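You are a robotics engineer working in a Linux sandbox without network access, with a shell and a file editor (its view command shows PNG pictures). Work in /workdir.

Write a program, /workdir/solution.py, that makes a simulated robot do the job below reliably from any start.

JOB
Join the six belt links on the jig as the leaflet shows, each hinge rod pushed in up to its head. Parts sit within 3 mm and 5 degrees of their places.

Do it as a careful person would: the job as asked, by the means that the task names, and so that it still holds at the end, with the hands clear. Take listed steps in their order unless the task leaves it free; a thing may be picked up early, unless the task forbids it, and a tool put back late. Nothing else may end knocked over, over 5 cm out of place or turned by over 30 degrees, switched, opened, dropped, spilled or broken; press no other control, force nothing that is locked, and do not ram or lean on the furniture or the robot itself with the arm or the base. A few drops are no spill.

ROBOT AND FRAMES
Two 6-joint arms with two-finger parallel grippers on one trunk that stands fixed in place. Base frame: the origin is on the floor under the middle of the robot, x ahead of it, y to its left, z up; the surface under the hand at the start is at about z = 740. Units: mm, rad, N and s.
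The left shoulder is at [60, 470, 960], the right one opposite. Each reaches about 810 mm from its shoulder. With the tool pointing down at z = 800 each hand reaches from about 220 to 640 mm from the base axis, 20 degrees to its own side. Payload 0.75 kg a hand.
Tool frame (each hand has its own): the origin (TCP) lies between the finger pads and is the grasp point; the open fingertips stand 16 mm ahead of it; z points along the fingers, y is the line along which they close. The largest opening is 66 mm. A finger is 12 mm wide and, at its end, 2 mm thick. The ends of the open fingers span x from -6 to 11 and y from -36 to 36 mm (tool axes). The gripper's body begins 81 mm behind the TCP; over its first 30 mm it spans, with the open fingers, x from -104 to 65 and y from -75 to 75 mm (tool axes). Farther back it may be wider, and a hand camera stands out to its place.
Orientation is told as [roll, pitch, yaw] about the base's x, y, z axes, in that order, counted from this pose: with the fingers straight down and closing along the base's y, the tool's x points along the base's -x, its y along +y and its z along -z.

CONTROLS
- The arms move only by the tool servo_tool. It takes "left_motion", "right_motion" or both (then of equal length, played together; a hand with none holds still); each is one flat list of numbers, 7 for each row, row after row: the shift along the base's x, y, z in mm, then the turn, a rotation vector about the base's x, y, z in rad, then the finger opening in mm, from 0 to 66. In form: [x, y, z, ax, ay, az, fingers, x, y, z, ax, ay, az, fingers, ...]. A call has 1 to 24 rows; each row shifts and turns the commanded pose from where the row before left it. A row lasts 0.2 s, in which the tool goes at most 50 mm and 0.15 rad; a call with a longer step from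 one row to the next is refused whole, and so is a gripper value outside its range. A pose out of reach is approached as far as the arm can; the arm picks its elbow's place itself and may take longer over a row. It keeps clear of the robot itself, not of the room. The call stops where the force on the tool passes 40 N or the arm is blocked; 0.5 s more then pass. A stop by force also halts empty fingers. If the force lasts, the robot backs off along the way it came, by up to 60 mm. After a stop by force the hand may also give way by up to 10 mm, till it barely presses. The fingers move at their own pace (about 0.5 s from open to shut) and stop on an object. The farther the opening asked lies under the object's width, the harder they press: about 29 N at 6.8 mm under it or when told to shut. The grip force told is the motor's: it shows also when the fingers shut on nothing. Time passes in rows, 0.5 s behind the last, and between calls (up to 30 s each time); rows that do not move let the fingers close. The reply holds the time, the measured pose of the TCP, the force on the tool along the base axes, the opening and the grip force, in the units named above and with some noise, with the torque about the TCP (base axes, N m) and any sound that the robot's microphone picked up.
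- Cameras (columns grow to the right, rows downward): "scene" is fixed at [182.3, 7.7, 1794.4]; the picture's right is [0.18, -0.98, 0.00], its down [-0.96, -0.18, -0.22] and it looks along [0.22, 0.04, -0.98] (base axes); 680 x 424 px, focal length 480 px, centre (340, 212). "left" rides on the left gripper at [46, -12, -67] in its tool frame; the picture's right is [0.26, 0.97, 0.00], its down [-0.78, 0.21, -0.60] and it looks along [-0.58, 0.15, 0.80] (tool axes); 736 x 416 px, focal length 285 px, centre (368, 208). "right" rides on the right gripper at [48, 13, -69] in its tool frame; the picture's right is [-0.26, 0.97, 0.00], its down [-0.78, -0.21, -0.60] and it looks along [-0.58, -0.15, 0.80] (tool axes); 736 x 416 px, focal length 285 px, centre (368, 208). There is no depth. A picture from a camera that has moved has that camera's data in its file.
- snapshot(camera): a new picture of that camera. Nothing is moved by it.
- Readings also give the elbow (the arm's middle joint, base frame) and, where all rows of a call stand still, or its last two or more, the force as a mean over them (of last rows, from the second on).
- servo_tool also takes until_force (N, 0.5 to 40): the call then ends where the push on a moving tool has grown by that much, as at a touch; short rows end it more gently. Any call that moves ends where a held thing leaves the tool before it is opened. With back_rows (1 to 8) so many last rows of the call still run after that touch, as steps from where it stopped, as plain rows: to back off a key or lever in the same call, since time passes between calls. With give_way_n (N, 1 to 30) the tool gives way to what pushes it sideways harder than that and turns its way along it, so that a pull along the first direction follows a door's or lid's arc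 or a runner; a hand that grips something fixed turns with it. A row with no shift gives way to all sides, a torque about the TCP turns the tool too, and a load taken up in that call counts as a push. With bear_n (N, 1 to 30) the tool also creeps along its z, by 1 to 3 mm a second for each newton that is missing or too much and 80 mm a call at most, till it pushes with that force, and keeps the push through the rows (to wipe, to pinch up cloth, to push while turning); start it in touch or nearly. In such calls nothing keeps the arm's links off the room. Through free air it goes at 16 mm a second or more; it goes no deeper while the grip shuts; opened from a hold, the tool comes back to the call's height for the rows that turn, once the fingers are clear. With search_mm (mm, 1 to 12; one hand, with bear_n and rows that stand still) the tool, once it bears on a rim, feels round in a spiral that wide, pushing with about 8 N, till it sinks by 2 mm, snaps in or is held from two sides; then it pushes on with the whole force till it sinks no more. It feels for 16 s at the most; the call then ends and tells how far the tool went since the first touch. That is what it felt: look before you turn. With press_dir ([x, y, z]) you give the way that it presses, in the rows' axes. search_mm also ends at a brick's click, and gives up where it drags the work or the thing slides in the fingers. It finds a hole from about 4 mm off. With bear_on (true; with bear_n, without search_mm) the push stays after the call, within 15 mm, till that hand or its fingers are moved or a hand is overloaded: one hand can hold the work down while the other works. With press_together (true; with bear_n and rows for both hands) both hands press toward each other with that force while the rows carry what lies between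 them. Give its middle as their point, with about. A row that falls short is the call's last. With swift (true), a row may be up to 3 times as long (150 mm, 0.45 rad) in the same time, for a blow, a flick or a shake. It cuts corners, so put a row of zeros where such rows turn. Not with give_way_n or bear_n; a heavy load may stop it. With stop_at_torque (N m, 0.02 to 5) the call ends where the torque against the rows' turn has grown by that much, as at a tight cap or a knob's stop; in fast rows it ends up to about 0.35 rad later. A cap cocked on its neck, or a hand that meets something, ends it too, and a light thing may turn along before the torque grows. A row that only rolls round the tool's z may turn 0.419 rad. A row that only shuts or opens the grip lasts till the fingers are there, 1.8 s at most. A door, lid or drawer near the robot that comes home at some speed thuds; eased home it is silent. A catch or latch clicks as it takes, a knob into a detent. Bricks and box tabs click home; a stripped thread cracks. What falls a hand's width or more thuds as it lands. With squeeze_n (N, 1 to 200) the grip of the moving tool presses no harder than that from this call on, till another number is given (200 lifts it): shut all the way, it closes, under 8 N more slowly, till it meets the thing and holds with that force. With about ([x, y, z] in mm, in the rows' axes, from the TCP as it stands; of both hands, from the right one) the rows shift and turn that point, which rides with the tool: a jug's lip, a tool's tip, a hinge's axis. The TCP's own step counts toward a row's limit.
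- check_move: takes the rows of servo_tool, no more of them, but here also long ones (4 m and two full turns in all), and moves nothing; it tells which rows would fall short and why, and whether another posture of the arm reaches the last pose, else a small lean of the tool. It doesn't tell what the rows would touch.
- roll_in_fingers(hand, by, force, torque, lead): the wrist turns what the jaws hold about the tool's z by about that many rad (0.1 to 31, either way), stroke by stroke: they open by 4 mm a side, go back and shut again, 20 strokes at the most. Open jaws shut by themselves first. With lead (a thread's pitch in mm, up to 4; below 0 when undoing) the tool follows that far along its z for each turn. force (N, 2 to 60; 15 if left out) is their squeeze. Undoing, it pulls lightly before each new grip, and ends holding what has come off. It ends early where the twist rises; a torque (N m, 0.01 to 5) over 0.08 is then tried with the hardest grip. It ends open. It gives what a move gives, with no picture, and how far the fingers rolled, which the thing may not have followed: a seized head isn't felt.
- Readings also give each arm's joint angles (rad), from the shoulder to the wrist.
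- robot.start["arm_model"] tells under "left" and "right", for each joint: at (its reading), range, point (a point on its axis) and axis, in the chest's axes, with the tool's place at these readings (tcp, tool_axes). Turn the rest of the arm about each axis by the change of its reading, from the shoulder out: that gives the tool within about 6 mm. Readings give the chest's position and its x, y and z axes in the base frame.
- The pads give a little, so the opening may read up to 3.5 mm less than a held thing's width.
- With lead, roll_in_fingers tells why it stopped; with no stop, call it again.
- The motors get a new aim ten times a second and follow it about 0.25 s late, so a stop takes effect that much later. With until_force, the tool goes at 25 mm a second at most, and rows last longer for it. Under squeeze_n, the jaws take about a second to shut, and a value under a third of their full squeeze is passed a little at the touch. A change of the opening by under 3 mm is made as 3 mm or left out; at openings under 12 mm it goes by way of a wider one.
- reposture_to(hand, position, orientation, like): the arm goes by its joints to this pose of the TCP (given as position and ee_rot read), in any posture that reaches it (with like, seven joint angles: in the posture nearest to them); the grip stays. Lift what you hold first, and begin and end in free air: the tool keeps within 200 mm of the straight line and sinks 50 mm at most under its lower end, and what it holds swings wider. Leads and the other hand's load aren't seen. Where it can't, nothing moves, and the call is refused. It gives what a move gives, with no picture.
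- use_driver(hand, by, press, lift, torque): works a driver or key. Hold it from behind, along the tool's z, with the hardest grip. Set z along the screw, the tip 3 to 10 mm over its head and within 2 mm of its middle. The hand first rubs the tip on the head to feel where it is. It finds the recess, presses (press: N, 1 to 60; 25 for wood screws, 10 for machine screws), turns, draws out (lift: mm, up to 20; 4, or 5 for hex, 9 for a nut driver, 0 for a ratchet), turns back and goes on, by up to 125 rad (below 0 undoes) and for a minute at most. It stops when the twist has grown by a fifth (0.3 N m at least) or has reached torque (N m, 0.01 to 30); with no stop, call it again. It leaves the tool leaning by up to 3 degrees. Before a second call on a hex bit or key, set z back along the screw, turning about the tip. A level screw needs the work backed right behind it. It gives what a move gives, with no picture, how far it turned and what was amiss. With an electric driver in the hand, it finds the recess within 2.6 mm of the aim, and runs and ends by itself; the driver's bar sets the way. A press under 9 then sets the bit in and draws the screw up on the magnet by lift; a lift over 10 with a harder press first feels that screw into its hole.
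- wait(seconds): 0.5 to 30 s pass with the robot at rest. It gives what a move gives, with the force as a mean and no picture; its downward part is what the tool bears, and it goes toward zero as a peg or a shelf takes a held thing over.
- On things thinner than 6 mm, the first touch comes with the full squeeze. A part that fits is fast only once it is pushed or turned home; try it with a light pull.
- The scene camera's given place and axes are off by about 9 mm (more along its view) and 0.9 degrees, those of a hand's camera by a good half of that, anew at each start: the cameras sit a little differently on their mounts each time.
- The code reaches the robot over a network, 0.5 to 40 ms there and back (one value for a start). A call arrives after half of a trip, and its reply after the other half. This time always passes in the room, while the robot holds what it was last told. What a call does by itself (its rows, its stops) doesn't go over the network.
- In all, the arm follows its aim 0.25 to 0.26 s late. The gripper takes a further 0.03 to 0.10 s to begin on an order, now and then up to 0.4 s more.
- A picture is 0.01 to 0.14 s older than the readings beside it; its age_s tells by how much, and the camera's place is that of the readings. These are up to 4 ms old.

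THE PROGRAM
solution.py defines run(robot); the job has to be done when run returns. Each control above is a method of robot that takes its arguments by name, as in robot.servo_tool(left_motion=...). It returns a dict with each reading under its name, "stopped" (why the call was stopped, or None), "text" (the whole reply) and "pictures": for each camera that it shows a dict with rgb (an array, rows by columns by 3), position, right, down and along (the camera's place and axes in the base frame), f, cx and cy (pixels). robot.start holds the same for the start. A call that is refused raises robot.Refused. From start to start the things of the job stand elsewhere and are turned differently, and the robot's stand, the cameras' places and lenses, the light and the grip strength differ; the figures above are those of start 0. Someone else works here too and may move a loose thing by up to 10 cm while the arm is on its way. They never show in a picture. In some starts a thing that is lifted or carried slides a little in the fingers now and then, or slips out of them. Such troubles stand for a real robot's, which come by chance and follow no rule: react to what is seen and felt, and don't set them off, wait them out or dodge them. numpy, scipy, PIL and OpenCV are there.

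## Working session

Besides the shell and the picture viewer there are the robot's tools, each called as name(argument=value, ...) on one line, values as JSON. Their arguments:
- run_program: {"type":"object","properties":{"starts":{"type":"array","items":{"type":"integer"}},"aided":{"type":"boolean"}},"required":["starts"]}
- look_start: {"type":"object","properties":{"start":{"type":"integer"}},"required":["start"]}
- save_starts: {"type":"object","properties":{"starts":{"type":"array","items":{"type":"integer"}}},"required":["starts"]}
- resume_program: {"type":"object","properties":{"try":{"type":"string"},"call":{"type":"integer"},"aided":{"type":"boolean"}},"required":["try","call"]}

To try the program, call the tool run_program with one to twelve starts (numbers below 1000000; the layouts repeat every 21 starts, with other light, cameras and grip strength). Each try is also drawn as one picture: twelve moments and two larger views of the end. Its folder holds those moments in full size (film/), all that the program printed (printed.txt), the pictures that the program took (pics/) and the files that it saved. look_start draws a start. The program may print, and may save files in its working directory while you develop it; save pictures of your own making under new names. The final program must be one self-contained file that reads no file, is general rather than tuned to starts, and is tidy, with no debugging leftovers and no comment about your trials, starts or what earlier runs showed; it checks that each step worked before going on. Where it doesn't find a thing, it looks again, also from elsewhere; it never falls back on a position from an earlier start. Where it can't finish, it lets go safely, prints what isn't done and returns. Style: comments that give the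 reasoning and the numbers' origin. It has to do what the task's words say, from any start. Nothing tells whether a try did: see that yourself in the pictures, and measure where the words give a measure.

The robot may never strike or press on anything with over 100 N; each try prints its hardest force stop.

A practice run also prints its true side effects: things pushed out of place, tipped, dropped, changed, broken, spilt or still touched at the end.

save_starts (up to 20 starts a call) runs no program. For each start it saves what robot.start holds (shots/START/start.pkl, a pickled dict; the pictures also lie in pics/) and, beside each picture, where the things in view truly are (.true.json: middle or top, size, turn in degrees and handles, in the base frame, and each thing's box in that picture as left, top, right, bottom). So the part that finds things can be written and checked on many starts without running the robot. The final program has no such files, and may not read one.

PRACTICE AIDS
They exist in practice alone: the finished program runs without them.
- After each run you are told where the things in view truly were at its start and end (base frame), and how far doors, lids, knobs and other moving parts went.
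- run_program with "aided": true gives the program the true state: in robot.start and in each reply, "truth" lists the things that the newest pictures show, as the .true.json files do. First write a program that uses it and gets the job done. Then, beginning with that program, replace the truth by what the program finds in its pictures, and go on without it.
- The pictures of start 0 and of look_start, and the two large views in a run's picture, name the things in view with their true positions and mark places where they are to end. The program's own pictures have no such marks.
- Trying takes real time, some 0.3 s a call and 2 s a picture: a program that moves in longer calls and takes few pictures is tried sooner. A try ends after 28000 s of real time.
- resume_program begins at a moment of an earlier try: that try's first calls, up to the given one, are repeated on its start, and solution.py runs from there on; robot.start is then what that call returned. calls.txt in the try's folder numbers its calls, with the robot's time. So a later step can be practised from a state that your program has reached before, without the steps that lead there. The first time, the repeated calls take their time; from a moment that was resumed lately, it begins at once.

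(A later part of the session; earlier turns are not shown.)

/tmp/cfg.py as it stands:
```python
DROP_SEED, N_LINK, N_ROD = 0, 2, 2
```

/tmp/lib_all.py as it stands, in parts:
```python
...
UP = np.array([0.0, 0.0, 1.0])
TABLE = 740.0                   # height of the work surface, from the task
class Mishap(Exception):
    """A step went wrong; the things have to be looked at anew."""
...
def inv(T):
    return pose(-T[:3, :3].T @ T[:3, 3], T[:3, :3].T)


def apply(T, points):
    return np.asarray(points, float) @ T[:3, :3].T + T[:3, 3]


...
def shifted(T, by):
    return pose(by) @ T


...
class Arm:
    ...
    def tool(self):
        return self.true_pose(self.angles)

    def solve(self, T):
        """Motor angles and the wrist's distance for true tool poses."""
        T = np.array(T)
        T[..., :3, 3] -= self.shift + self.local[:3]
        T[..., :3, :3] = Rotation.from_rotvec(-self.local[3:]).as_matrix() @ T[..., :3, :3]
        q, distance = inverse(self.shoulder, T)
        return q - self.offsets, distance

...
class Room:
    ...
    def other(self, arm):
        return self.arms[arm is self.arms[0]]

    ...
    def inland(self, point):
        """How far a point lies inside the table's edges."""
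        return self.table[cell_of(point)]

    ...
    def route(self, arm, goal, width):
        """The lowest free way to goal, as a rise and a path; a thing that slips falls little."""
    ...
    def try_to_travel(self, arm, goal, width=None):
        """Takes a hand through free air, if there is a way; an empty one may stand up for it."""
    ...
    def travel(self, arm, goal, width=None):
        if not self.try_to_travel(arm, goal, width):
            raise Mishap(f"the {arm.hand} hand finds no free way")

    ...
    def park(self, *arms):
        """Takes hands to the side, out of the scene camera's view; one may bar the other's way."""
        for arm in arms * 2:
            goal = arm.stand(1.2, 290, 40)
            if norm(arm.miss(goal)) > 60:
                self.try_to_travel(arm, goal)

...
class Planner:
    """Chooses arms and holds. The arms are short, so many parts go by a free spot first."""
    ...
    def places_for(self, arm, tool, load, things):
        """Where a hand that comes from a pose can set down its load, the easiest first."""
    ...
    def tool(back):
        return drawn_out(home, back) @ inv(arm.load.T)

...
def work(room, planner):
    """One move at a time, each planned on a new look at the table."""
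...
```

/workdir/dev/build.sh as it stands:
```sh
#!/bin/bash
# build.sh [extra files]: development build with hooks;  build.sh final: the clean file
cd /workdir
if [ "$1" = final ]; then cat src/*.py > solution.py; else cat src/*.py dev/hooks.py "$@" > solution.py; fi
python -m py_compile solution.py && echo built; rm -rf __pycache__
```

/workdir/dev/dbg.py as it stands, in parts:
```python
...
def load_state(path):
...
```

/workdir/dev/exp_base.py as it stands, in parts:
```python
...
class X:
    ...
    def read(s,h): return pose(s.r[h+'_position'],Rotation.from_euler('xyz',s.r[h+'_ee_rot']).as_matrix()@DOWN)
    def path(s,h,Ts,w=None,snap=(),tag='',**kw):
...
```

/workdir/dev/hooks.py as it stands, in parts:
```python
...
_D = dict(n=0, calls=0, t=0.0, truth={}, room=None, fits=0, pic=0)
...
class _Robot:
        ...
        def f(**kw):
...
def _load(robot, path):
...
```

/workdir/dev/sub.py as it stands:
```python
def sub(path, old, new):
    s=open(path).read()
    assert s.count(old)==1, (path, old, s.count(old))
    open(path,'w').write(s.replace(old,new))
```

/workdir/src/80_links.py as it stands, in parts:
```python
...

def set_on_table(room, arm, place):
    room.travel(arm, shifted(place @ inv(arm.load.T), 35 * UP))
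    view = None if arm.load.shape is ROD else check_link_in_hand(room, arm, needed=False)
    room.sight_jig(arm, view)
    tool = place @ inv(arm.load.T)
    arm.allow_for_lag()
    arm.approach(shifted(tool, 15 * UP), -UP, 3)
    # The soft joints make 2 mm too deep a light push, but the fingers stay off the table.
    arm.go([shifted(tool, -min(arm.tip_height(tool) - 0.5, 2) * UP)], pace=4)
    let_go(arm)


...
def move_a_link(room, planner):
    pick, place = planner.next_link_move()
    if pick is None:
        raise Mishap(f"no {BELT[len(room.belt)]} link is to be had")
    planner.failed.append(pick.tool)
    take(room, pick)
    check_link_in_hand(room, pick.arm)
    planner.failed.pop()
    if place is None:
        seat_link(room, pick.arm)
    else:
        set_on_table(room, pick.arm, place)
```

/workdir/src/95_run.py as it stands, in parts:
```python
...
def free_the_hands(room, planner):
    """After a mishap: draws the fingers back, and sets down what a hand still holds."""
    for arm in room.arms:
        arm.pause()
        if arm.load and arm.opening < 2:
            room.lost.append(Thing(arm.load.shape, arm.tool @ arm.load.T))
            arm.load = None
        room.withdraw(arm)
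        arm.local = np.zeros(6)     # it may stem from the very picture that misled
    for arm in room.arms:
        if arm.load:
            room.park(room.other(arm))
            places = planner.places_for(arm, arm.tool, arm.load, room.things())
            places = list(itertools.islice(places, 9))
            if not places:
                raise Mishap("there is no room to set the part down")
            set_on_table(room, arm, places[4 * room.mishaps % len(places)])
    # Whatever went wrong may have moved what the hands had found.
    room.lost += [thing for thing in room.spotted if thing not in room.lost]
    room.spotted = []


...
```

```bash
cd /workdir && grep "DROP\|MISHAP\|TAKE\|SURVEY" runs/025_start23/log.txt | head -18 | cut -c1-220 | tail -9; echo;  grep "DROP\|MISHAP\|TAKE\|SURVEY" runs/025_start38/log.txt | head -24 | cut -c1-220 | tail -18; echo; awk -F'[][|]' '$2>=755 && $2<=830' runs/025_start1038/log.txt | cut -c1-200 | head -50; awk -F'[][|]' '$2>=345 && $2<=376' runs/025_start1038/log.txt | cut -c1-200 | tail -14
```

```text
[159|367] SURVEY belt 2 hinged [] links [('b', 341, -53), ('b', 541, 359), ('y', 378, 190), ('w', 416, 315)] rods 5 spotted 0
[159|367] TAKE blue left cost 0.1 at [340.6 -53.4 740. ] lean 28 tip [ 0.   8.  20.3] w 22.0 slide [0. 0. 0.] way [-0. -0. -1.]
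[201|461] SURVEY belt 3 hinged [] links [('b', 541, 359), ('y', 378, 190), ('w', 416, 315)] rods 5 spotted 0
[201|461] TAKE yellow left cost 0.5 at [378.2 189.7 740. ] lean 28 tip [ 0.   0.  20.3] w 22.0 slide [-10.    0.1   0. ] way [-0. -0. -1.]
[245|545] SURVEY belt 4 hinged [] links [('b', 541, 359), ('w', 416, 315)] rods 5 spotted 0
[245|545] TAKE white left cost 0.5 at [416.1 314.7 740. ] lean 46 tip [ 0.   0.  36.6] w 22.0 slide [0. 0. 0.] way [-0. -0. -1.]
[264|586] DROPPED white [406.9 -53.1 883. ] from goal [-40.1  27.3  98. ] opening 0.0
[264|586] MISHAP the left arm stopped: the held thing left the tool ['move_a_link', 'seat_link', 'travel', 'try_to_travel', 'go']
[271|605] SURVEY belt 4 hinged [] links [('b', 541, 359)] rods 5 spotted 0

[66|164] MISHAP the left arm stopped: the held thing left the tool ['move_a_link', 'seat_link', 'travel', 'try_to_travel', 'go']
[73|180] SURVEY belt 0 hinged [] links [('b', 598, 492), ('b', 356, 246), ('y', 440, 579), ('w', 565, 190), ('w', 474, 445)] rods 5 spotted 0
[231|701] TAKE blue left cost 0.4 at [356.1 245.8 740. ] lean 10 tip [ 0.   8.  18.9] w 22.0 slide [0. 0. 0.] way [-0. -0. -1.]
[270|775] SURVEY belt 1 hinged [] links [('b', 598, 492), ('b', 385, 287), ('y', 440, 579), ('w', 565, 190), ('w', 474, 445)] rods 5 spotted 0
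[270|775] TAKE white left cost 0.1 at [565.4 189.9 740. ] lean 28 tip [ 0.   8.  35.3] w 12.4 slide [0. 0. 0.] way [-0. -0. -1.]
[289|818] DROPPED white [563.3 192.7 876.8] from goal [88.9 27.9 91.8] opening 0.0
[289|818] MISHAP the left arm stopped: the held thing left the tool ['move_a_link', 'seat_link', 'travel', 'try_to_travel', 'go']
[294|831] SURVEY belt 1 hinged [] links [('b', 598, 492), ('b', 385, 286), ('y', 440, 579), ('w', 474, 445), ('w', 567, 204)] rods 5 spotted 0
[302|861] TAKE white left cost 0.1 at [568.6 203.8 740. ] lean 28 tip [ 0.   8.  35.3] w 22.0 slide [0. 0. 0.] way [-0. -0. -1.]
[344|946] SURVEY belt 2 hinged [] links [('b', 598, 492), ('b', 385, 288), ('y', 440, 579), ('w', 474, 445)] rods 5 spotted 0
[344|946] TAKE blue left cost 0.6 at [385.3 287.8 740. ] lean nan tip [ 0.  8. 18.] w 22.0 slide [0. 0. 0.] way [-0. -0. -1.]
[349|966] MISHAP the part isn't where it was ['work', 'move_a_link', 'take', 'take', 'look_closely']
[356|982] SURVEY belt 2 hinged [] links [('b', 598, 492), ('b', 385, 287), ('y', 440, 579), ('w', 474, 445)] rods 5 spotted 0
[507|1474] TAKE blue left cost 0.2 at [598.1 491.8 740. ] lean 20 tip [ 0.   8.  19.7] w 22.0 slide [0. 0. 0.] way [-0. -0. -1.]
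[551|1553] SURVEY belt 3 hinged [] links [('y', 440, 579), ('w', 474, 445)] rods 5 spotted 0
[551|1553] TAKE yellow left cost 0.4 at [439.9 578.6 740. ] lean 10 tip [ 0.   8.  18.9] w 22.0 slide [0. 0. 0.] way [-0. -0. -1.]
[591|1632] SURVEY belt 4 hinged [] links [('w', 474, 445)] rods 5 spotted 0
[591|1632] TAKE white left cost 0.1 at [473.9 444.9 740. ] lean 28 tip [ 0.   8.  35.3] w 22.0 slide [0. 0. 0.] way [-0. -0. -1.]

[755|1707] DROPPED orange [365.8  13.1 828.3] from goal [-29.7 -37.5  36.3] opening 0.0
[755|1707] MISHAP the right arm stopped: the held thing left the tool ['move_a_rod', 'thread', 'travel', 'try_to_travel', 'go']
[762|1727] SURVEY belt 6 hinged [0, 1, 2, 3] links [] rods 1 spotted 0
[767|1745]     fit271 sight_jig sc 0.68 n 1382 mv [-1.5  0.7  0.6][-0.2  0.2 -0.4] sd [0.2 0.2 0.2][0.1 0.1 0. ]
[767|1745]       learn left n=30 off [  8.6   0.1   1.6  -4.3   7.7 -96.7] shift [  7.4 -11.7   1.1] local [-1.2  0.8  0.5][-0.3  0.  -0.4]
[767|1745]     fit272 strays orange views 1 starts 1 cpu 0 [345.   25.4 770.2] tilt 2 hd 19
[770|1762] TAKE orange left cost 5.6 at [345.1  25.1 769. ] lean 20 tip [ 0.  15.  -1.3] w 22.0 slide [0. 0. 0.] way [-0. -0. -1.]
[775|1780]     fit273 look_closely sc 0.77 n 96 mv [ 4.1 -5.3  1. ][0.5 0.  4.4] sd [0.2 0.9 2.1][1.  0.  0.2]
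[776|1782]     approach left ok=True n=1 miss [ 0.4 -2.1  1.3] turn [-0.4 -0.2 -0.1] lag [ -1.8 -15.4  36.1   4.3 -54.5 -24.3] F [-3.   4.6  1.1]
[778|1783]     fit274 look_closely sc 0.63 n 126 mv [ 0.1 -1.3 -0.2][ 0.6 -0.   0.5] sd [0.1 0.6 0.8][1.  0.  0.2]
[778|1783]     fit275 look_closely sc 0.66 n 222 mv [0.  1.2 0.7][ 1.4  0.  -0.3] sd [0.1 0.4 0.8][0.7 0.  0.1]
[779|1786]     approach left ok=True n=1 miss [-0.3  0.2 -0.8] turn [ 0.1 -0.1  0.2] lag [ -1.8 -15.4  36.1   4.3 -54.5 -24.3] F [-0.3 -1.7  2. ]
[782|1790]     grip left 0 -> 0.0 miss before [-0.  -0.3  0.1] F [-1.8  2.9  2.8]
[783|1792]     grip left 22.0 -> 21.8 miss before [ 0.6 -0.4  1.2] F [-1.   3.   1.1]
[784|1793] MISHAP the fingers have missed the part ['run', 'work', 'move_a_rod', 'take', 'take']
[792|1813] SURVEY belt 6 hinged [0, 1, 2, 3] links [] rods 1 spotted 0
[797|1831]     fit276 sight_jig sc 0.66 n 1522 mv [-1.6  0.5 -0.2][ 0.   0.4 -0.3] sd [0.2 0.2 0.3][0.1 0.1 0. ]
[797|1831]       learn left n=31 off [  8.3   0.    1.   -4.4   8.1 -96.5] shift [  7.4 -11.5   0.9] local [-1.2  0.9 -0.2][-0.2 -0.2 -0.3]
[797|1831]     fit277 strays orange views 1 starts 1 cpu 0 [343.5  26.6 771.8] tilt 2 hd 18
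[800|1848] TAKE orange left cost 6.1 at [343.8  25.5 769. ] lean 0 tip [ 0. 15. -3.] w 22.0 slide [0. 0. 0.] way [-0. -0. -1.]
[805|1864]     fit278 look_closely sc 0.71 n 93 mv [ 3.5  4.8 -1.7][0.  0.  3.7] sd [0.3 0.9 2.2][1.1 0.  0.2]
[806|1867]     approach left ok=True n=1 miss [-1.3 -0.7  0.1] turn [ 0.3  0.3 -0.3] lag [ -7.9   3.9   2.2   8.1 -16.9 -19.7] F [ 1.3 -1.4  2.1]
[808|1868]     fit279 look_closely sc 0.72 n 96 mv [-0.4 -0.1 -0.1][ 0.6  0.  -0.4] sd [0.1 0.6 0.8][1.1 0.  0.2]
[808|1868]     fit280 look_closely sc 0.69 n 190 mv [ 0.2 -0.8 -0.1][ 0.4 -0.   0.3] sd [0.1 0.4 0.7][0.9 0.  0.2]
[809|1871]     approach left ok=True n=1 miss [ 1.7 -0.1  0.6] turn [ 0.3  0.2 -0.2] lag [ -7.9   3.9   2.2   8.1 -16.9 -19.7] F [-0.6  0.4  2.2]
[815|1877]     grip left 0 -> 4.1 miss before [ 1.  -1.1  1.6] F [-3.8  5.6  1.1]
[819|1881]     fit281 sight_jig sc 0.61 n 181 mv [ 0.1 -4.6 -3.1][ 0.5 -0.5  0.6] sd [0.4 0.7 0.6][0.2 0.4 0.3]
[820|1884]     approach left ok=True n=1 miss [-0.7 -0.2 -0.8] turn [ 0.1 -0.  -0. ] lag [ -8.8  16.  -15.9   6.4  -7.3 -14.3] F [ 0.  -0.5  2.3]
[822|1887]     grip left 22.0 -> 22.2 miss before [-1.5 -0.2 -3.3] F [ 1.2 -1.5  2.1]
[828|1903] SURVEY belt 6 hinged [0, 1, 2, 3] links [] rods 1 spotted 0
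[828|1903] TAKE orange left cost 1.0 at [345.6  89.7 745.5] lean 18 tip [ 0.  -7.7 -2.8] w 19.0 slide [0. 0. 0.] way [-0. -0. -1.]
[352|825]     grip left 22.0 -> 21.8 miss before [ 0.3  0.4 -2. ] F [-1.2  0.5  2.3]
[355|828]     fit120 sight_jig sc 0.73 n 736 mv [-0.4  0.   0.2][-0.2  0.1 -0.1] sd [0.2 0.1 0.2][0.1 0.1 0. ]
[355|828]       learn left n=17 off [  5.4  -2.   -0.5  -3.4  11.1 -98. ] shift [  8.5 -10.5  -0.8] local [-1.1 -0.  -0.3][ 0.1 -0.5 -0.2]
[355|828]     fit121 seat_link sc 0.76 n 219 mv [-0.2 -0.6  0. ][-0.2  0.3  0. ] sd [0.1 0.3 0.4][0.6 0.1 0.2]
[359|842] SURVEY belt 5 hinged [] links [('b', 623, 601)] rods 5 spotted 2
[359|842] TAKE blue left cost 0.1 at [623.3 600.6 740. ] lean 28 tip [ 0.   8.  20.3] w 22.0 slide [0. 0. 0.] way [-0. -0. -1.]
[362|853]     fit122 look_closely sc 0.74 n 254 mv [ 0.4  3.1 -1.9][-0.  -0.6 -0.6] sd [0.1 0.2 0.3][0.4 0.2 0.1]
[364|858]     approach left ok=True n=2 miss [ 0.9 -1.4  0.7] turn [-0.3  0.1 -0.1] lag [  1.5 -17.2  27.7 -33.4 -36.5  36.5] F [0.2 0.9 2.5]
[366|859]     fit123 look_closely sc 0.70 n 339 mv [-0.2 -0.   0.5][ 0.  -0.1  0. ] sd [0.1 0.1 0.1][0.2 0.1 0.1]
[366|859]     fit124 look_closely sc 0.69 n 593 mv [-0.   0.2  0.1][0.3 0.1 0.1] sd [0.  0.1 0.1][0.2 0.1 0.1]
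[367|862]     approach left ok=True n=1 miss [0.1 1.4 0.8] turn [-0.2 -0.  -0.2] lag [  1.5 -17.2  27.7 -33.4 -36.5  36.5] F [-0.9  0.1  2.1]
[373|868]     grip left 0 -> 4.1 miss before [0.1 1.8 1. ] F [-8.  -3.3  1.8]
[374|870] STOPPED stopped in row 4 (left hand): the held thing left the tool; the commanded pose is now the measured one
[374|870] MISHAP the left arm stopped: stopped in row 4 (left hand): the held thing left the tool; the commanded pose is now the measured one ['work', 'move_a_link', 'take', 'take', 'go']
```

```bash
cd /workdir && cat > dev/resume_work.py <<'EOF'
class _Enough(Exception): pass
def dev_run(robot):
    global move_a_rod, move_a_link
    room = _load(robot, STATE_PATH); planner = Planner(room); _D['room'] = room
    def counted(f):
        def g(*a):
            f(*a)
            if len(room.belt) + len(room.closed) >= UNTIL: raise _Enough
        return g
    move_a_rod, move_a_link = counted(move_a_rod), counted(move_a_link)
    try: work(room, planner)
    except _Enough: room.park(*room.arms)
    print('belt', len(room.belt), 'closed', room.closed)
EOF
echo "STATE_PATH, UNTIL = '/workdir/runs/025_start23/state_271.pkl', 5" > /tmp/cfg.py; dev/build.sh dev/resume_work.py /tmp/cfg.py; sed -n 268,274p runs/025_start23/calls.txt | cut -c1-150
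```

```text
built
268 599.2 s servo_tool
269 604.5 s servo_tool
270 605.2 s servo_tool
271 605.2 s snapshot
272 615.2 s servo_tool
273 620.5 s servo_tool
274 624.7 s servo_tool
```

resume_program(try="025_start23", call=271)

```text
start 23: the program ran to its end; ended at 848 s after 87 calls; force stops 0; side effects: none; picture: runs/026_start23/film.png
truly, at the start (base frame, mm): blue belt link middle [359.0, -63.0, 754.0], turned -32.0 degrees; white flight link middle [397.0, 333.0, 765.0], turned 174.0 degrees; blue belt link middle [518.0, 17.0, 754.0], turned -83.0 degrees; yellow marker link middle [359.0, 206.0, 754.0], turned -14.0 degrees; white flight link middle [542.0, 264.0, 765.0], turned 148.0 degrees; blue belt link middle [522.0, 379.0, 754.0], turned 71.0 degrees; hinge rod middle [454.0, -224.0, 769.0], turned -118.0 degrees; hinge rod middle [436.0, -259.0, 769.0], turned -118.0 degrees; hinge rod middle [417.0, -295.0, 769.0], turned -118.0 degrees; hinge rod middle [399.0, -330.0, 769.0], turned -118.0 degrees; hinge rod middle [380.0, -365.0, 769.0], turned -118.0 degrees; notched rod rest middle [426.0, -299.0, 755.0], turned -118.0 degrees; leaflet middle [715.0, 70.0, 873.0], turned -93.0 degrees
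truly, at the end (base frame, mm): blue belt link middle [430.0, 35.0, 799.0], turned -90.0 degrees; white flight link middle [430.0, -65.0, 810.0], turned 90.0 degrees; blue belt link middle [430.0, 135.0, 799.0], turned -90.0 degrees; yellow marker link middle [430.0, -15.0, 799.0], turned 90.0 degrees; white flight link middle [430.0, 85.0, 810.0], turned 90.0 degrees; blue belt link middle [522.0, 379.0, 754.0], turned 71.0 degrees; hinge rod middle [454.0, -224.0, 769.0], turned -118.0 degrees; hinge rod middle [436.0, -259.0, 769.0], turned -118.0 degrees; hinge rod middle [417.0, -295.0, 769.0], turned -118.0 degrees; hinge rod middle [399.0, -330.0, 769.0], turned -118.0 degrees; hinge rod middle [380.0, -365.0, 769.0], turned -118.0 degrees
Trying again: the right hand finds no free way
belt 5 closed set()
```

```bash
cd /workdir; cut -c1-210 runs/026_start23/log.txt | grep -v "learn" | head -70
```

```text
[1|0] SURVEY belt 4 hinged [] links [('b', 541, 359)] rods 5 spotted 0
[6|625]     fit1 sight_jig sc 0.77 n 1490 mv [ 0.  -1.5  0.7][ 0.1  0.  -0.1] sd [0.3 0.4 0.2][0.1 0.1 0. ]
[6|625]     fit2 strays white views 1 starts 168 cpu 19 [305.3  -3.3 768.2] tilt 126 hd -5
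[14|677]     fit3 sight_jig sc 0.72 n 1570 mv [ 1.   1.3 -0.7][ 0.2 -0.   0.1] sd [0.2 0.2 0.3][0.1 0.1 0. ]
[14|677]     fit4 strays white views 2 starts 1 cpu 0 [305.8  -4.8 771.3] tilt 126 hd -5
[17|694] TAKE white ASKEW right cost 2.1 at [305.8  -4.8 771.3] lean 51 tip [-20.5  35.4   7. ] w 22.0 slide [0. 0. 0.] way [ 0.1  0.8 -0.6]
[22|709]     fit5 look_closely sc 0.78 n 294 mv [ 1.8 -3.1 -2. ][-0.1  0.4 -0.9] sd [0.3 0.1 0.1][0.1 0.3 0.2]
[23|712]     approach right ok=True n=1 miss [-1.6  2.9 -0.2] turn [0.2 0.2 0.6] lag [-13.1 -11.   -0.5  19.5  21.9 -33.1] F [-2.8 -2.6  2.4]
[25|712]     fit6 look_closely sc 0.83 n 346 mv [-0.8  0.2 -0.1][-0.1 -0.3  0. ] sd [0.2 0.1 0. ][0.1 0.1 0.2]
[25|712]     fit7 look_closely sc 0.80 n 640 mv [ 0.4 -0.1  0.1][0.1 0.2 0.1] sd [0.2 0.1 0. ][0.1 0.1 0.1]
[27|718]     approach right ok=True n=2 miss [-0.5  1.  -0.5] turn [ 0.3 -0.  -0.1] lag [-11.9  -8.1  -6.5   3.7  24.1 -16.8] F [-2.3 -4.   2.3]
[30|722]     grip right 0 -> 12.4 miss before [-0.3  0.6  0.8] F [-1.  -2.6  3.1]
[33|724]     fit8 check_link_in_hand sc 0.82 n 230 mv [ 1.2  0.3 -0.4][0.3 0.3 0.2] sd [0.1 0.1 0.2][0.2 0.1 0.1]
[33|724] MISHAP the right hand finds no free way ['work', 'g', 'move_a_link', 'set_on_table', 'travel']
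[40|737]     fit9 check_link_in_hand sc 0.84 n 231 mv [ 0.2  0.2 -0.3][ 0.  -0.1 -0. ] sd [0.1 0.1 0.2][0.2 0.1 0.1]
[40|737]     fit10 sight_jig sc 0.84 n 31 mv [1.9 1.4 0.1][-0.5 -0.2  0.4] sd [1.3 1.9 2.8][0.7 0.7 0.4]
[40|737]     fit11 sight_jig sc 0.87 n 34 mv [0.5 4.7 6. ][-0.9 -0.7  0.5] sd [2.4 3.7 5.7][1.4 1.3 0.6]
[41|739]     approach right ok=True n=1 miss [ 1.6 -0.1  1.4] turn [ 0.3 -0.   0.4] lag [ -7.2 -16.9  -8.2   9.9  -3.   -4.6] F [-4.1 -5.9  1. ]
[43|742]     grip right 22.0 -> 22.4 miss before [ 1.3 -1.4  0.3] F [-1.8 -3.4  1.3]
[48|760] SURVEY belt 4 hinged [] links [('b', 541, 359), ('w', 290, -161)] rods 5 spotted 0
[48|760] TAKE white right cost 0.1 at [ 289.7 -161.2  740. ] lean 28 tip [ 0.   8.  35.3] w 22.0 slide [0. 0. 0.] way [-0. -0. -1.]
[53|781]     fit12 look_closely sc 0.78 n 178 mv [-3.2 -2.4 -2.2][0.  0.4 0.3] sd [0.1 0.3 0.6][0.8 0.1 0.2]
[54|783]     approach right ok=True n=1 miss [-1.8 -0.7 -1.6] turn [-0.2  0.1  0.5] lag [ -5.3 -22.2   6.    2.1 -20.6  -8. ] F [0.9 0.7 2.8]
[56|784]     fit13 look_closely sc 0.75 n 307 mv [0.1 0.9 0.1][-0.4  0.2  0.1] sd [0.1 0.2 0.3][0.3 0.1 0.1]
[56|784]     fit14 look_closely sc 0.74 n 488 mv [-0.1 -0.6  0.5][-1.  -0.1 -0.3] sd [0.1 0.2 0.2][0.3 0.1 0.1]
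[58|790]     approach right ok=True n=2 miss [ 0.8 -0.6 -0.3] turn [-0.2  0.1 -0.1] lag [ -7.1 -21.1   8.3   1.4 -20.4 -11.7] F [1.2 1.2 2. ]
[61|794]     grip right 0 -> 4.1 miss before [ 0.8 -0.3 -0.5] F [-1.1 -0.9  6.7]
[64|796]     fit15 check_link_in_hand sc 0.75 n 283 mv [ 1.3  0.  -0.7][-0.  -0.3  0.2] sd [0.1 0.1 0.2][0.1 0.1 0.1]
[70|811]     fit16 check_link_in_hand sc 0.76 n 282 mv [ 0.   0.  -0.1][ 0.1  0.3 -0. ] sd [0.  0.1 0.2][0.1 0.1 0.1]
[70|811]     fit17 sight_jig sc 0.72 n 893 mv [-0.2  3.1 -1.1][-1.2  1.3  0.1] sd [0.2 0.1 0.2][0.1 0.1 0. ]
[73|818]     approach right ok=True n=2 miss [0.4 0.9 0.5] turn [ 0.1 -0.1  0. ] lag [ -5.2  -9.2 -18.4  15.1  14.4 -23.9] F [0.6 1.5 1.9]
[75|820]     fit18 check_link_in_hand sc 0.75 n 282 mv [ 0.1 -0.   0. ][-0.1 -0.3 -0.1] sd [0.1 0.1 0.2][0.1 0.1 0.1]
[75|820]     fit19 sight_jig sc 0.75 n 278 mv [ 0.2  0.4 -0.3][-0.   0.1  0.1] sd [0.3 0.1 0.2][0.1 0.2 0. ]
[76|822]     approach right ok=True n=1 miss [0.1 1.1 0.3] turn [-0.  -0.2  0.2] lag [ -5.2  -9.2 -18.4  15.1  14.4 -23.9] F [0.3 0.3 1.6]
[78|823]     fit20 check_link_in_hand sc 0.75 n 282 mv [ 0.  -0.   0.1][-0. -0. -0.] sd [0.1 0.1 0.2][0.1 0.1 0.1]
[78|823]     fit21 sight_jig sc 0.76 n 334 mv [ 0.1  0.6 -0. ][ 0.1 -0.   0.1] sd [0.2 0.1 0.1][0.1 0.2 0. ]
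[79|826]     approach right ok=True n=1 miss [-0.6  0.3  0.8] turn [-0.1 -0.2  0.1] lag [ -5.2  -9.2 -18.4  15.1  14.4 -23.9] F [0.5 1.1 1.7]
[81|830]     grip right 22.0 -> 21.9 miss before [-0.1 -0.1 -1.6] F [0.3 0.8 2.1]
[84|832]     fit22 sight_jig sc 0.78 n 272 mv [ 0.  -0.5 -0.2][ 0.  -0.1  0. ] sd [0.3 0.2 0.2][0.1 0.2 0. ]
[84|832]     fit23 seat_link sc 0.80 n 200 mv [-0.1 -0.   0. ][-0.2 -0.  -0.1] sd [0.1 0.3 0.5][0.5 0.1 0.2]
[87|848] END real 355 cpu 41 pics 15
```

View /workdir/runs/026_start23/film.png

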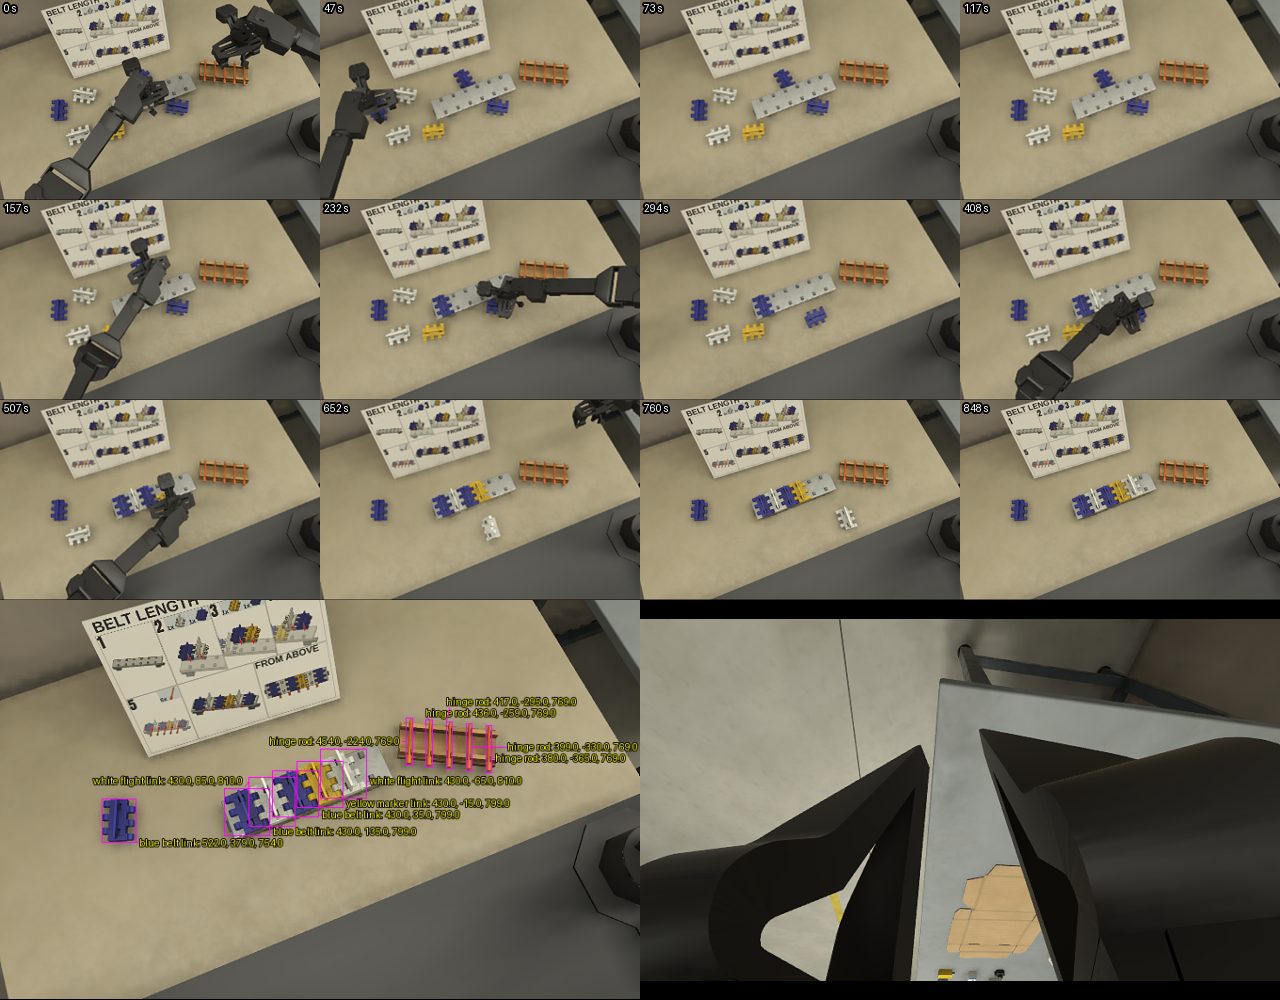

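```bash
cd /workdir && cat > /tmp/d.py <<'EOF'
import sys; sys.path.insert(0,'dev')
from dbg import *
room=load_state('runs/026_start23/state_33.pkl'); P=Planner(room); arm=room.arms[1]
things=room.things()
print('low',apply(arm.tool@arm.load.T,arm.load.shape.skin)[:,2].min()-TABLE, 'q',arm.angles, 'inland',room.inland((arm.tool@arm.load.T)[:3,3]), arm.tool[:3,3])
for k,place in enumerate(itertools.islice(P.places_for(arm,arm.tool,arm.load,things),9)):
    g=shifted(place@inv(arm.load.T),35*UP)
    t0=time.time(); r=room.route(arm,g,0)
    print(place[:3,3],np.degrees(np.arccos(place[2,2])).round(), arm.solve(g)[0], r and len(r[1]), round(time.time()-t0,1), room.inland(place[:3,3]))
EOF
python /tmp/d.py
```

```text
low 21.85955900236604 q [0.89 0.54 1.98 1.82 0.46 0.86] inland 102.0 [338.13 -42.56 814.27]
[340.   -80.   755.34] 29.0 [ 1.34  0.9   1.16 -0.83  1.4   2.14] None 0.2 138.0
[ 340.   -104.    755.34] 29.0 [ 1.33  0.83  1.32 -0.84  1.34  2.19] None 0.2 140.0
[316.   -80.   755.34] 29.0 [ 1.38  0.88  1.2  -0.81  1.42  2.18] None 0.2 114.0
[ 316.   -128.    755.34] 29.0 [ 1.25  0.96  1.05 -0.63  1.7   2.4 ] 16 0.0 116.0
[ 316.   -104.    755.34] 29.0 [ 1.37  0.81  1.35 -0.82  1.36  2.23] None 0.2 116.0
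[340.   -56.   755.34] 29.0 [ 1.35  0.99  0.98 -0.82  1.48  2.08] None 0.2 138.0
[ 292.   -128.    755.34] 29.0 [ 1.29  0.93  1.11 -0.61  1.69  2.45] 16 0.0 92.0
[316.   -56.   755.34] 29.0 [ 1.39  0.97  1.02 -0.8   1.49  2.12] None 0.2 114.0
[ 292.   -152.    755.34] 29.0 [ 1.13  0.99  0.99 -0.39  1.89  2.73] 16 0.0 92.0
```

```bash
cd /workdir && python - <<'EOF'
import sys; sys.path.insert(0,'dev')
from sub import sub
sub('src/80_links.py','''def set_on_table(room, arm, place):
    room.travel(arm, shifted(place @ inv(arm.load.T), 35 * UP))
''','''def set_on_table(room, planner, arm, place=None):
    """Sets the held part down at this place, or at another if no way leads there."""
    def go_to(place):
        return room.try_to_travel(arm, shifted(place @ inv(arm.load.T), 35 * UP))

    if place is None or not go_to(place):
        room.park(room.other(arm))
        places = planner.places_for(arm, arm.tool, arm.load, room.things())
        places = list(itertools.islice(places, 30))
        first = 4 * room.mishaps % 9        # not the same again, in case the place was at fault
        place = next(filter(go_to, places[first:] + places[:first]), None)
        if place is None:
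            raise Mishap("there is no room to set the part down")
''')
sub('src/80_links.py','set_on_table(room, pick.arm, place)','set_on_table(room, planner, pick.arm, place)')
sub('src/85_rods.py','set_on_table(room, pick.arm, place)','set_on_table(room, planner, pick.arm, place)')
sub('src/95_run.py','''            room.park(room.other(arm))
            places = planner.places_for(arm, arm.tool, arm.load, room.things())
            places = list(itertools.islice(places, 9))
            if not places:
                raise Mishap("there is no room to set the part down")
            set_on_table(room, arm, places[4 * room.mishaps % len(places)])
''','''            set_on_table(room, planner, arm)
''')
EOF
echo "STATE_PATH, UNTIL = '/workdir/runs/025_start38/state_73.pkl', 3" > /tmp/cfg.py; dev/build.sh dev/resume_work.py /tmp/cfg.py; sed -n 71,75p runs/025_start38/calls.txt | cut -c1-150; grep "DROP\|MISHAP\|TAKE\|SURVEY" runs/025_start38/log.txt | head -8 | cut -c1-220;  grep "DROP\|MISHAP\|TAKE\|SURVEY" runs/025_start1014/log.txt | head -14 | cut -c1-220
```

```text
built
71 178.6 s servo_tool
72 180.5 s servo_tool
73 180.6 s snapshot
74 190.8 s servo_tool
75 196.2 s servo_tool
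[0|0] DROP PLAN {('link', 3): (None, 4), ('link', 1): (50.1839011531267, 10), ('rod', 2): (None, 10), ('rod', 6): (22.4740686319771, 7)}
[12|31] SURVEY belt 0 hinged [] links [('b', 358, 246), ('b', 598, 492), ('b', 576, 301), ('y', 440, 579), ('w', 565, 190), ('w', 474, 445)] rods 5 spotted 0
[26|71] SURVEY belt 0 hinged [] links [('b', 358, 246), ('b', 598, 492), ('b', 576, 301), ('y', 440, 579), ('w', 565, 190), ('w', 474, 445)] rods 5 spotted 0
[42|118] SURVEY belt 0 hinged [] links [('b', 358, 246), ('b', 598, 492), ('b', 576, 301), ('y', 440, 579), ('w', 565, 190), ('w', 474, 445)] rods 5 spotted 0
[42|118] TAKE blue left cost 0.2 at [576.2 301.2 740. ] lean 20 tip [ 0.   8.  19.7] w 22.0 slide [0. 0. 0.] way [-0. -0. -1.]
[66|164] DROPPED blue [438.6 214.8 832.9] from goal [-36.2  -0.   47.9] opening 0.0
[66|164] MISHAP the left arm stopped: the held thing left the tool ['move_a_link', 'seat_link', 'travel', 'try_to_travel', 'go']
[73|180] SURVEY belt 0 hinged [] links [('b', 598, 492), ('b', 356, 246), ('y', 440, 579), ('w', 565, 190), ('w', 474, 445)] rods 5 spotted 0
[0|0] DROP PLAN {('link', 8): (None, 10), ('link', 5): (100.52328930521416, 8), ('rod', 3): (109.75226345143194, 6), ('rod', 2): (114.36678438064999, 6)}
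[20|58] SURVEY belt 0 hinged [] links [('b', 668, 432), ('b', 368, 189), ('b', 678, 316), ('y', 538, 531), ('w', 378, 417)] rods 5 spotted 0
[42|130] SURVEY belt 0 hinged [] links [('b', 668, 432), ('b', 368, 189), ('b', 678, 316), ('y', 538, 531), ('w', 378, 417)] rods 5 spotted 0
[66|209] SURVEY belt 0 hinged [] links [('b', 668, 432), ('b', 368, 189), ('b', 678, 316), ('y', 538, 531), ('w', 378, 417)] rods 5 spotted 0
[214|720] TAKE blue left cost 0.1 at [368.4 189.3 740. ] lean 28 tip [ 0.   8.  20.3] w 22.0 slide [0. 0. 0.] way [-0. -0. -1.]
[264|837] SURVEY belt 1 hinged [] links [('b', 668, 432), ('b', 678, 316), ('y', 538, 531), ('w', 378, 417)] rods 5 spotted 0
[264|837] TAKE white left cost 0.1 at [377.9 417.1 740. ] lean 28 tip [ 0.   8.  35.3] w 22.0 slide [0. 0. 0.] way [-0. -0. -1.]
[312|953] SURVEY belt 2 hinged [] links [('b', 668, 432), ('b', 678, 316), ('y', 538, 531)] rods 5 spotted 0
[312|953] TAKE blue left cost 0.3 at [678.3 316.2 740. ] lean 35 tip [ 0.   8.  20.9] w 22.0 slide [0. 0. 0.] way [-0. -0. -1.]
[359|1064] SURVEY belt 3 hinged [] links [('b', 668, 432), ('y', 538, 531)] rods 5 spotted 0
[359|1064] TAKE yellow left cost 0.1 at [537.9 531.  740. ] lean 28 tip [ 0.   8.  20.3] w 22.0 slide [0. 0. 0.] way [-0. -0. -1.]
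[408|1181] SURVEY belt 4 hinged [] links [('b', 668, 432)] rods 5 spotted 0
[408|1181] MISHAP no white link is to be had ['<module>', 'run', 'run', 'work', 'move_a_link']
[419|1218] SURVEY belt 4 hinged [] links [('b', 668, 432)] rods 5 spotted 0
```

resume_program(try="025_start38", call=73)

```text
start 38: the program ran to its end; ended at 553 s after 178 calls; force stops 0; side effects: none; picture: runs/027_start38/film.png
truly, at the start (base frame, mm): blue belt link middle [363.0, 266.0, 754.0], turned 37.0 degrees; white flight link middle [478.0, 466.0, 765.0], turned -43.0 degrees; blue belt link middle [580.0, 323.0, 754.0], turned 94.0 degrees; yellow marker link middle [443.0, 601.0, 754.0], turned 90.0 degrees; white flight link middle [570.0, 211.0, 765.0], turned -174.0 degrees; blue belt link middle [601.0, 514.0, 754.0], turned -77.0 degrees; hinge rod middle [470.0, -156.0, 769.0], turned -86.0 degrees; hinge rod middle [473.0, -196.0, 769.0], turned -86.0 degrees; hinge rod middle [475.0, -236.0, 769.0], turned -86.0 degrees; hinge rod middle [478.0, -276.0, 769.0], turned -86.0 degrees; hinge rod middle [481.0, -316.0, 769.0], turned -86.0 degrees; notched rod rest middle [485.0, -235.0, 755.0], turned -86.0 degrees
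truly, at the end (base frame, mm): blue belt link middle [480.0, 235.0, 799.0], turned -90.0 degrees; white flight link middle [478.0, 466.0, 765.0], turned -43.0 degrees; blue belt link middle [480.0, 135.0, 799.0], turned -90.0 degrees; yellow marker link middle [443.0, 601.0, 754.0], turned 90.0 degrees; white flight link middle [480.0, 185.0, 810.0], turned -90.0 degrees; blue belt link middle [601.0, 514.0, 754.0], turned -77.0 degrees; hinge rod middle [470.0, -156.0, 769.0], turned -86.0 degrees; hinge rod middle [473.0, -196.0, 769.0], turned -86.0 degrees; hinge rod middle [475.0, -236.0, 769.0], turned -86.0 degrees; hinge rod middle [478.0, -276.0, 769.0], turned -86.0 degrees; hinge rod middle [481.0, -316.0, 769.0], turned -86.0 degrees
belt 3 closed set()
```

```bash
cd /workdir; grep "DROP\|MISHAP\|TAKE\|SURVEY\|strays\|END" runs/027_start38/log.txt | cut -c1-220; echo "STATE_PATH, UNTIL = '/workdir/runs/025_start1014/state_66.pkl', 1" > /tmp/cfg.py; dev/build.sh dev/resume_work.py /tmp/cfg.py
```

```text
[1|0] SURVEY belt 0 hinged [] links [('b', 598, 492), ('b', 356, 246), ('y', 440, 579), ('w', 565, 190), ('w', 474, 445)] rods 5 spotted 0
[6|198]     fit2 strays blue views 1 starts 1 cpu 0 
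[6|198]     fit3 strays blue views 1 starts 84 cpu 8 
[9|212]     fit5 strays blue views 1 starts 84 cpu 1 [369.8 294.8 768.6] tilt 123 hd -33
[12|219]     fit7 strays blue views 2 starts 1 cpu 0 [369.  295.7 769.8] tilt 122 hd -33
[15|231] TAKE blue ASKEW left cost 1.9 at [369.  295.7 769.8] lean 47 tip [-20.5  35.4   7. ] w 22.0 slide [0. 0. 0.] way [ 0.4  0.6 -0.7]
[45|292] SURVEY belt 0 hinged [] links [('b', 356, 246), ('b', 598, 492), ('b', 295, 185), ('y', 440, 579), ('w', 565, 190), ('w', 474, 445)] rods 5 spotted 0
[45|292] TAKE blue left cost 0.4 at [356.1 245.8 740. ] lean 10 tip [ 0.   8.  18.9] w 22.0 slide [0. 0. 0.] way [-0. -0. -1.]
[86|378] SURVEY belt 1 hinged [] links [('b', 598, 492), ('b', 295, 185), ('y', 440, 579), ('w', 565, 190), ('w', 474, 445)] rods 5 spotted 0
[86|378] TAKE white left cost 0.1 at [565.4 189.9 740. ] lean 28 tip [ 0.   8.  35.3] w 12.4 slide [0. 0. 0.] way [-0. -0. -1.]
[129|461] SURVEY belt 2 hinged [] links [('b', 598, 492), ('b', 295, 185), ('y', 440, 579), ('w', 474, 445)] rods 5 spotted 0
[129|461] TAKE blue left cost 0.6 at [294.8 185.1 740. ] lean 0 tip [ 0.  8. 18.] w 22.0 slide [0. 0. 0.] way [-0. -0. -1.]
[178|553] END real 556 cpu 55 pics 34
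built
```

resume_program(try="025_start1014", call=66)

```text
start 1014: the program ran to its end; ended at 452 s after 91 calls; force stops 0; side effects: none; picture: runs/028_start1014/film.png
truly, at the start (base frame, mm): blue belt link middle [360.0, 200.0, 754.0], turned 78.0 degrees; white flight link middle [546.0, 243.0, 765.0], turned -9.0 degrees; blue belt link middle [665.0, 329.0, 754.0], turned 25.0 degrees; yellow marker link middle [527.0, 541.0, 754.0], turned -16.0 degrees; white flight link middle [369.0, 426.0, 765.0], turned 37.0 degrees; blue belt link middle [654.0, 444.0, 754.0], turned -3.0 degrees; hinge rod middle [339.0, -44.0, 769.0], turned -81.0 degrees; hinge rod middle [345.0, -84.0, 769.0], turned -81.0 degrees; hinge rod middle [351.0, -123.0, 769.0], turned -81.0 degrees; hinge rod middle [357.0, -163.0, 769.0], turned -81.0 degrees; hinge rod middle [363.0, -202.0, 769.0], turned -81.0 degrees; notched rod rest middle [360.0, -122.0, 755.0], turned -81.0 degrees
truly, at the end (base frame, mm): blue belt link middle [480.0, 235.0, 799.0], turned -90.0 degrees; white flight link middle [594.0, 269.0, 765.0], turned 22.0 degrees; blue belt link middle [665.0, 329.0, 754.0], turned 25.0 degrees; yellow marker link middle [527.0, 541.0, 754.0], turned -16.0 degrees; white flight link middle [369.0, 426.0, 765.0], turned 37.0 degrees; blue belt link middle [654.0, 444.0, 754.0], turned -3.0 degrees; hinge rod middle [339.0, -44.0, 769.0], turned -81.0 degrees; hinge rod middle [345.0, -84.0, 769.0], turned -81.0 degrees; hinge rod middle [351.0, -123.0, 769.0], turned -81.0 degrees; hinge rod middle [357.0, -163.0, 769.0], turned -81.0 degrees; hinge rod middle [363.0, -202.0, 769.0], turned -81.0 degrees
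truly, parts that move: spares box lid flap turns from 90 (shut) to 0 (open) degrees: 0 at the start, 0 to 0 on the way, 0 at the end
belt 1 closed set()
```

```bash
cd /workdir; grep "DROP\|MISHAP\|TAKE\|SURVEY\|strays\|END" runs/028_start1014/log.txt | cut -c1-220; cat runs/028_start1014/printed.txt
```

```text
[9|239] SURVEY belt 0 hinged [] links [('b', 668, 432), ('b', 368, 189), ('b', 678, 316), ('y', 538, 531), ('w', 378, 417)] rods 5 spotted 0
[13|258]     fit2 strays white views 1 starts 1 cpu 0 [556.5 231.7 741.5] tilt 1 hd 81
[15|270] TAKE white left cost 0.9 at [557.  231.4 740. ] lean 28 tip [ 0.   0.  35.3] w 12.4 slide [20.  -0.1  0. ] way [-0. -0. -1.]
[51|358] SURVEY belt 0 hinged [] links [('b', 668, 432), ('b', 368, 189), ('b', 678, 316), ('y', 538, 531), ('w', 607, 257), ('w', 378, 417)] rods 5 spotted 0
[51|358] TAKE blue left cost 0.2 at [368.4 189.3 740. ] lean 20 tip [ 0.   8.  19.7] w 22.0 slide [0. 0. 0.] way [-0. -0. -1.]
[91|452] END real 321 cpu 33 pics 18
belt 1 closed set()
```

```bash
cd /workdir && dev/build.sh final && awk 'length>100 {print FILENAME": "FNR": "length": "$0}' src/*.py; python -m pyflakes solution.py 2>&1 | head; python - <<'EOF'
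import ast,re,collections
src=open('/workdir/solution.py').read(); tree=ast.parse(src)
names=[]
for n in ast.walk(tree):
    if isinstance(n,(ast.FunctionDef,ast.ClassDef)): names.append(n.name)
for n in tree.body:
    if isinstance(n,ast.Assign):
        for t in n.targets:
            names+= [e.id for e in ast.walk(t) if isinstance(e,ast.Name)]
for n in set(names):
    if len(re.findall(r'\b'+n+r'\b',src))<2: print('unused',n)
attrs=collections.Counter(n.attr for n in ast.walk(tree) if isinstance(n,ast.Attribute) and isinstance(n.ctx,ast.Load))
for n in ast.walk(tree):
    if isinstance(n,ast.Attribute) and isinstance(n.ctx,ast.Store) and attrs[n.attr]==0: print('attr never read',n.attr)
# unused locals / args
for f in ast.walk(tree):
    if isinstance(f,ast.FunctionDef):
        loads={n.id for n in ast.walk(f) if isinstance(n,ast.Name) and isinstance(n.ctx,ast.Load)}
        st={n.id for n in ast.walk(f) if isinstance(n,ast.Name) and isinstance(n.ctx,ast.Store)}|{a.arg for a in f.args.args}
        u=st-loads-{'_','self'}
        if u: print(f.name,'unused local',u)
        sh=(st&set(n.name for n in tree.body if isinstance(n,(ast.FunctionDef,ast.ClassDef))))
        if sh: print(f.name,'shadows',sh)
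EOF
```

```text
built
src/30_view.py: 86: 102:             hues = np.dstack([logs[..., 0] - logs[..., 1], logs[..., 2] - logs[..., 1], logs[..., 1]])
src/40_scene.py: 150: 102:     return [flat(x, y, TABLE + 15, a) for score, x, y, a in itertools.islice(rough, 3) if score > 0.3]
src/60_room.py: 5: 101: FOREARM_SKIN = np.array([(x, y, z) for x in (-30, 30) for y in (-30, 30) for z in range(0, 331, 30)])
src/60_room.py: 198: 101:                 goal = min(stands, key=lambda T: (arm.gaps(T, eye, TABLE_MIDDLE[hidden]) < 50).sum())
src/60_room.py: 277: 103:         return np.any([(np.abs((points[..., :2] - rest.T[:2, 3]) @ rest.T[:2, :2]) < (110, 45)).all(-1)
src/60_room.py: 302: 102:             across = heading(rest.T) + np.add.outer((0, np.pi), np.radians(range(-15, 16, 3))).ravel()
src/90_search.py: 95: 102:         if room.searches[shape.colour] < (1 if shape is not wanted or room.lying_about(shape) else 2):
python3.13: No module named pyflakes
unused __iter__
attr never read spread
attr never read force
attr never read spread
settle shadows {'search'}
outline shadows {'facing'}
hides shadows {'hidden'}
__init__ shadows {'search'}
approach shadows {'run'}
overview shadows {'hidden'}
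next_rod_move shadows {'run'}
```

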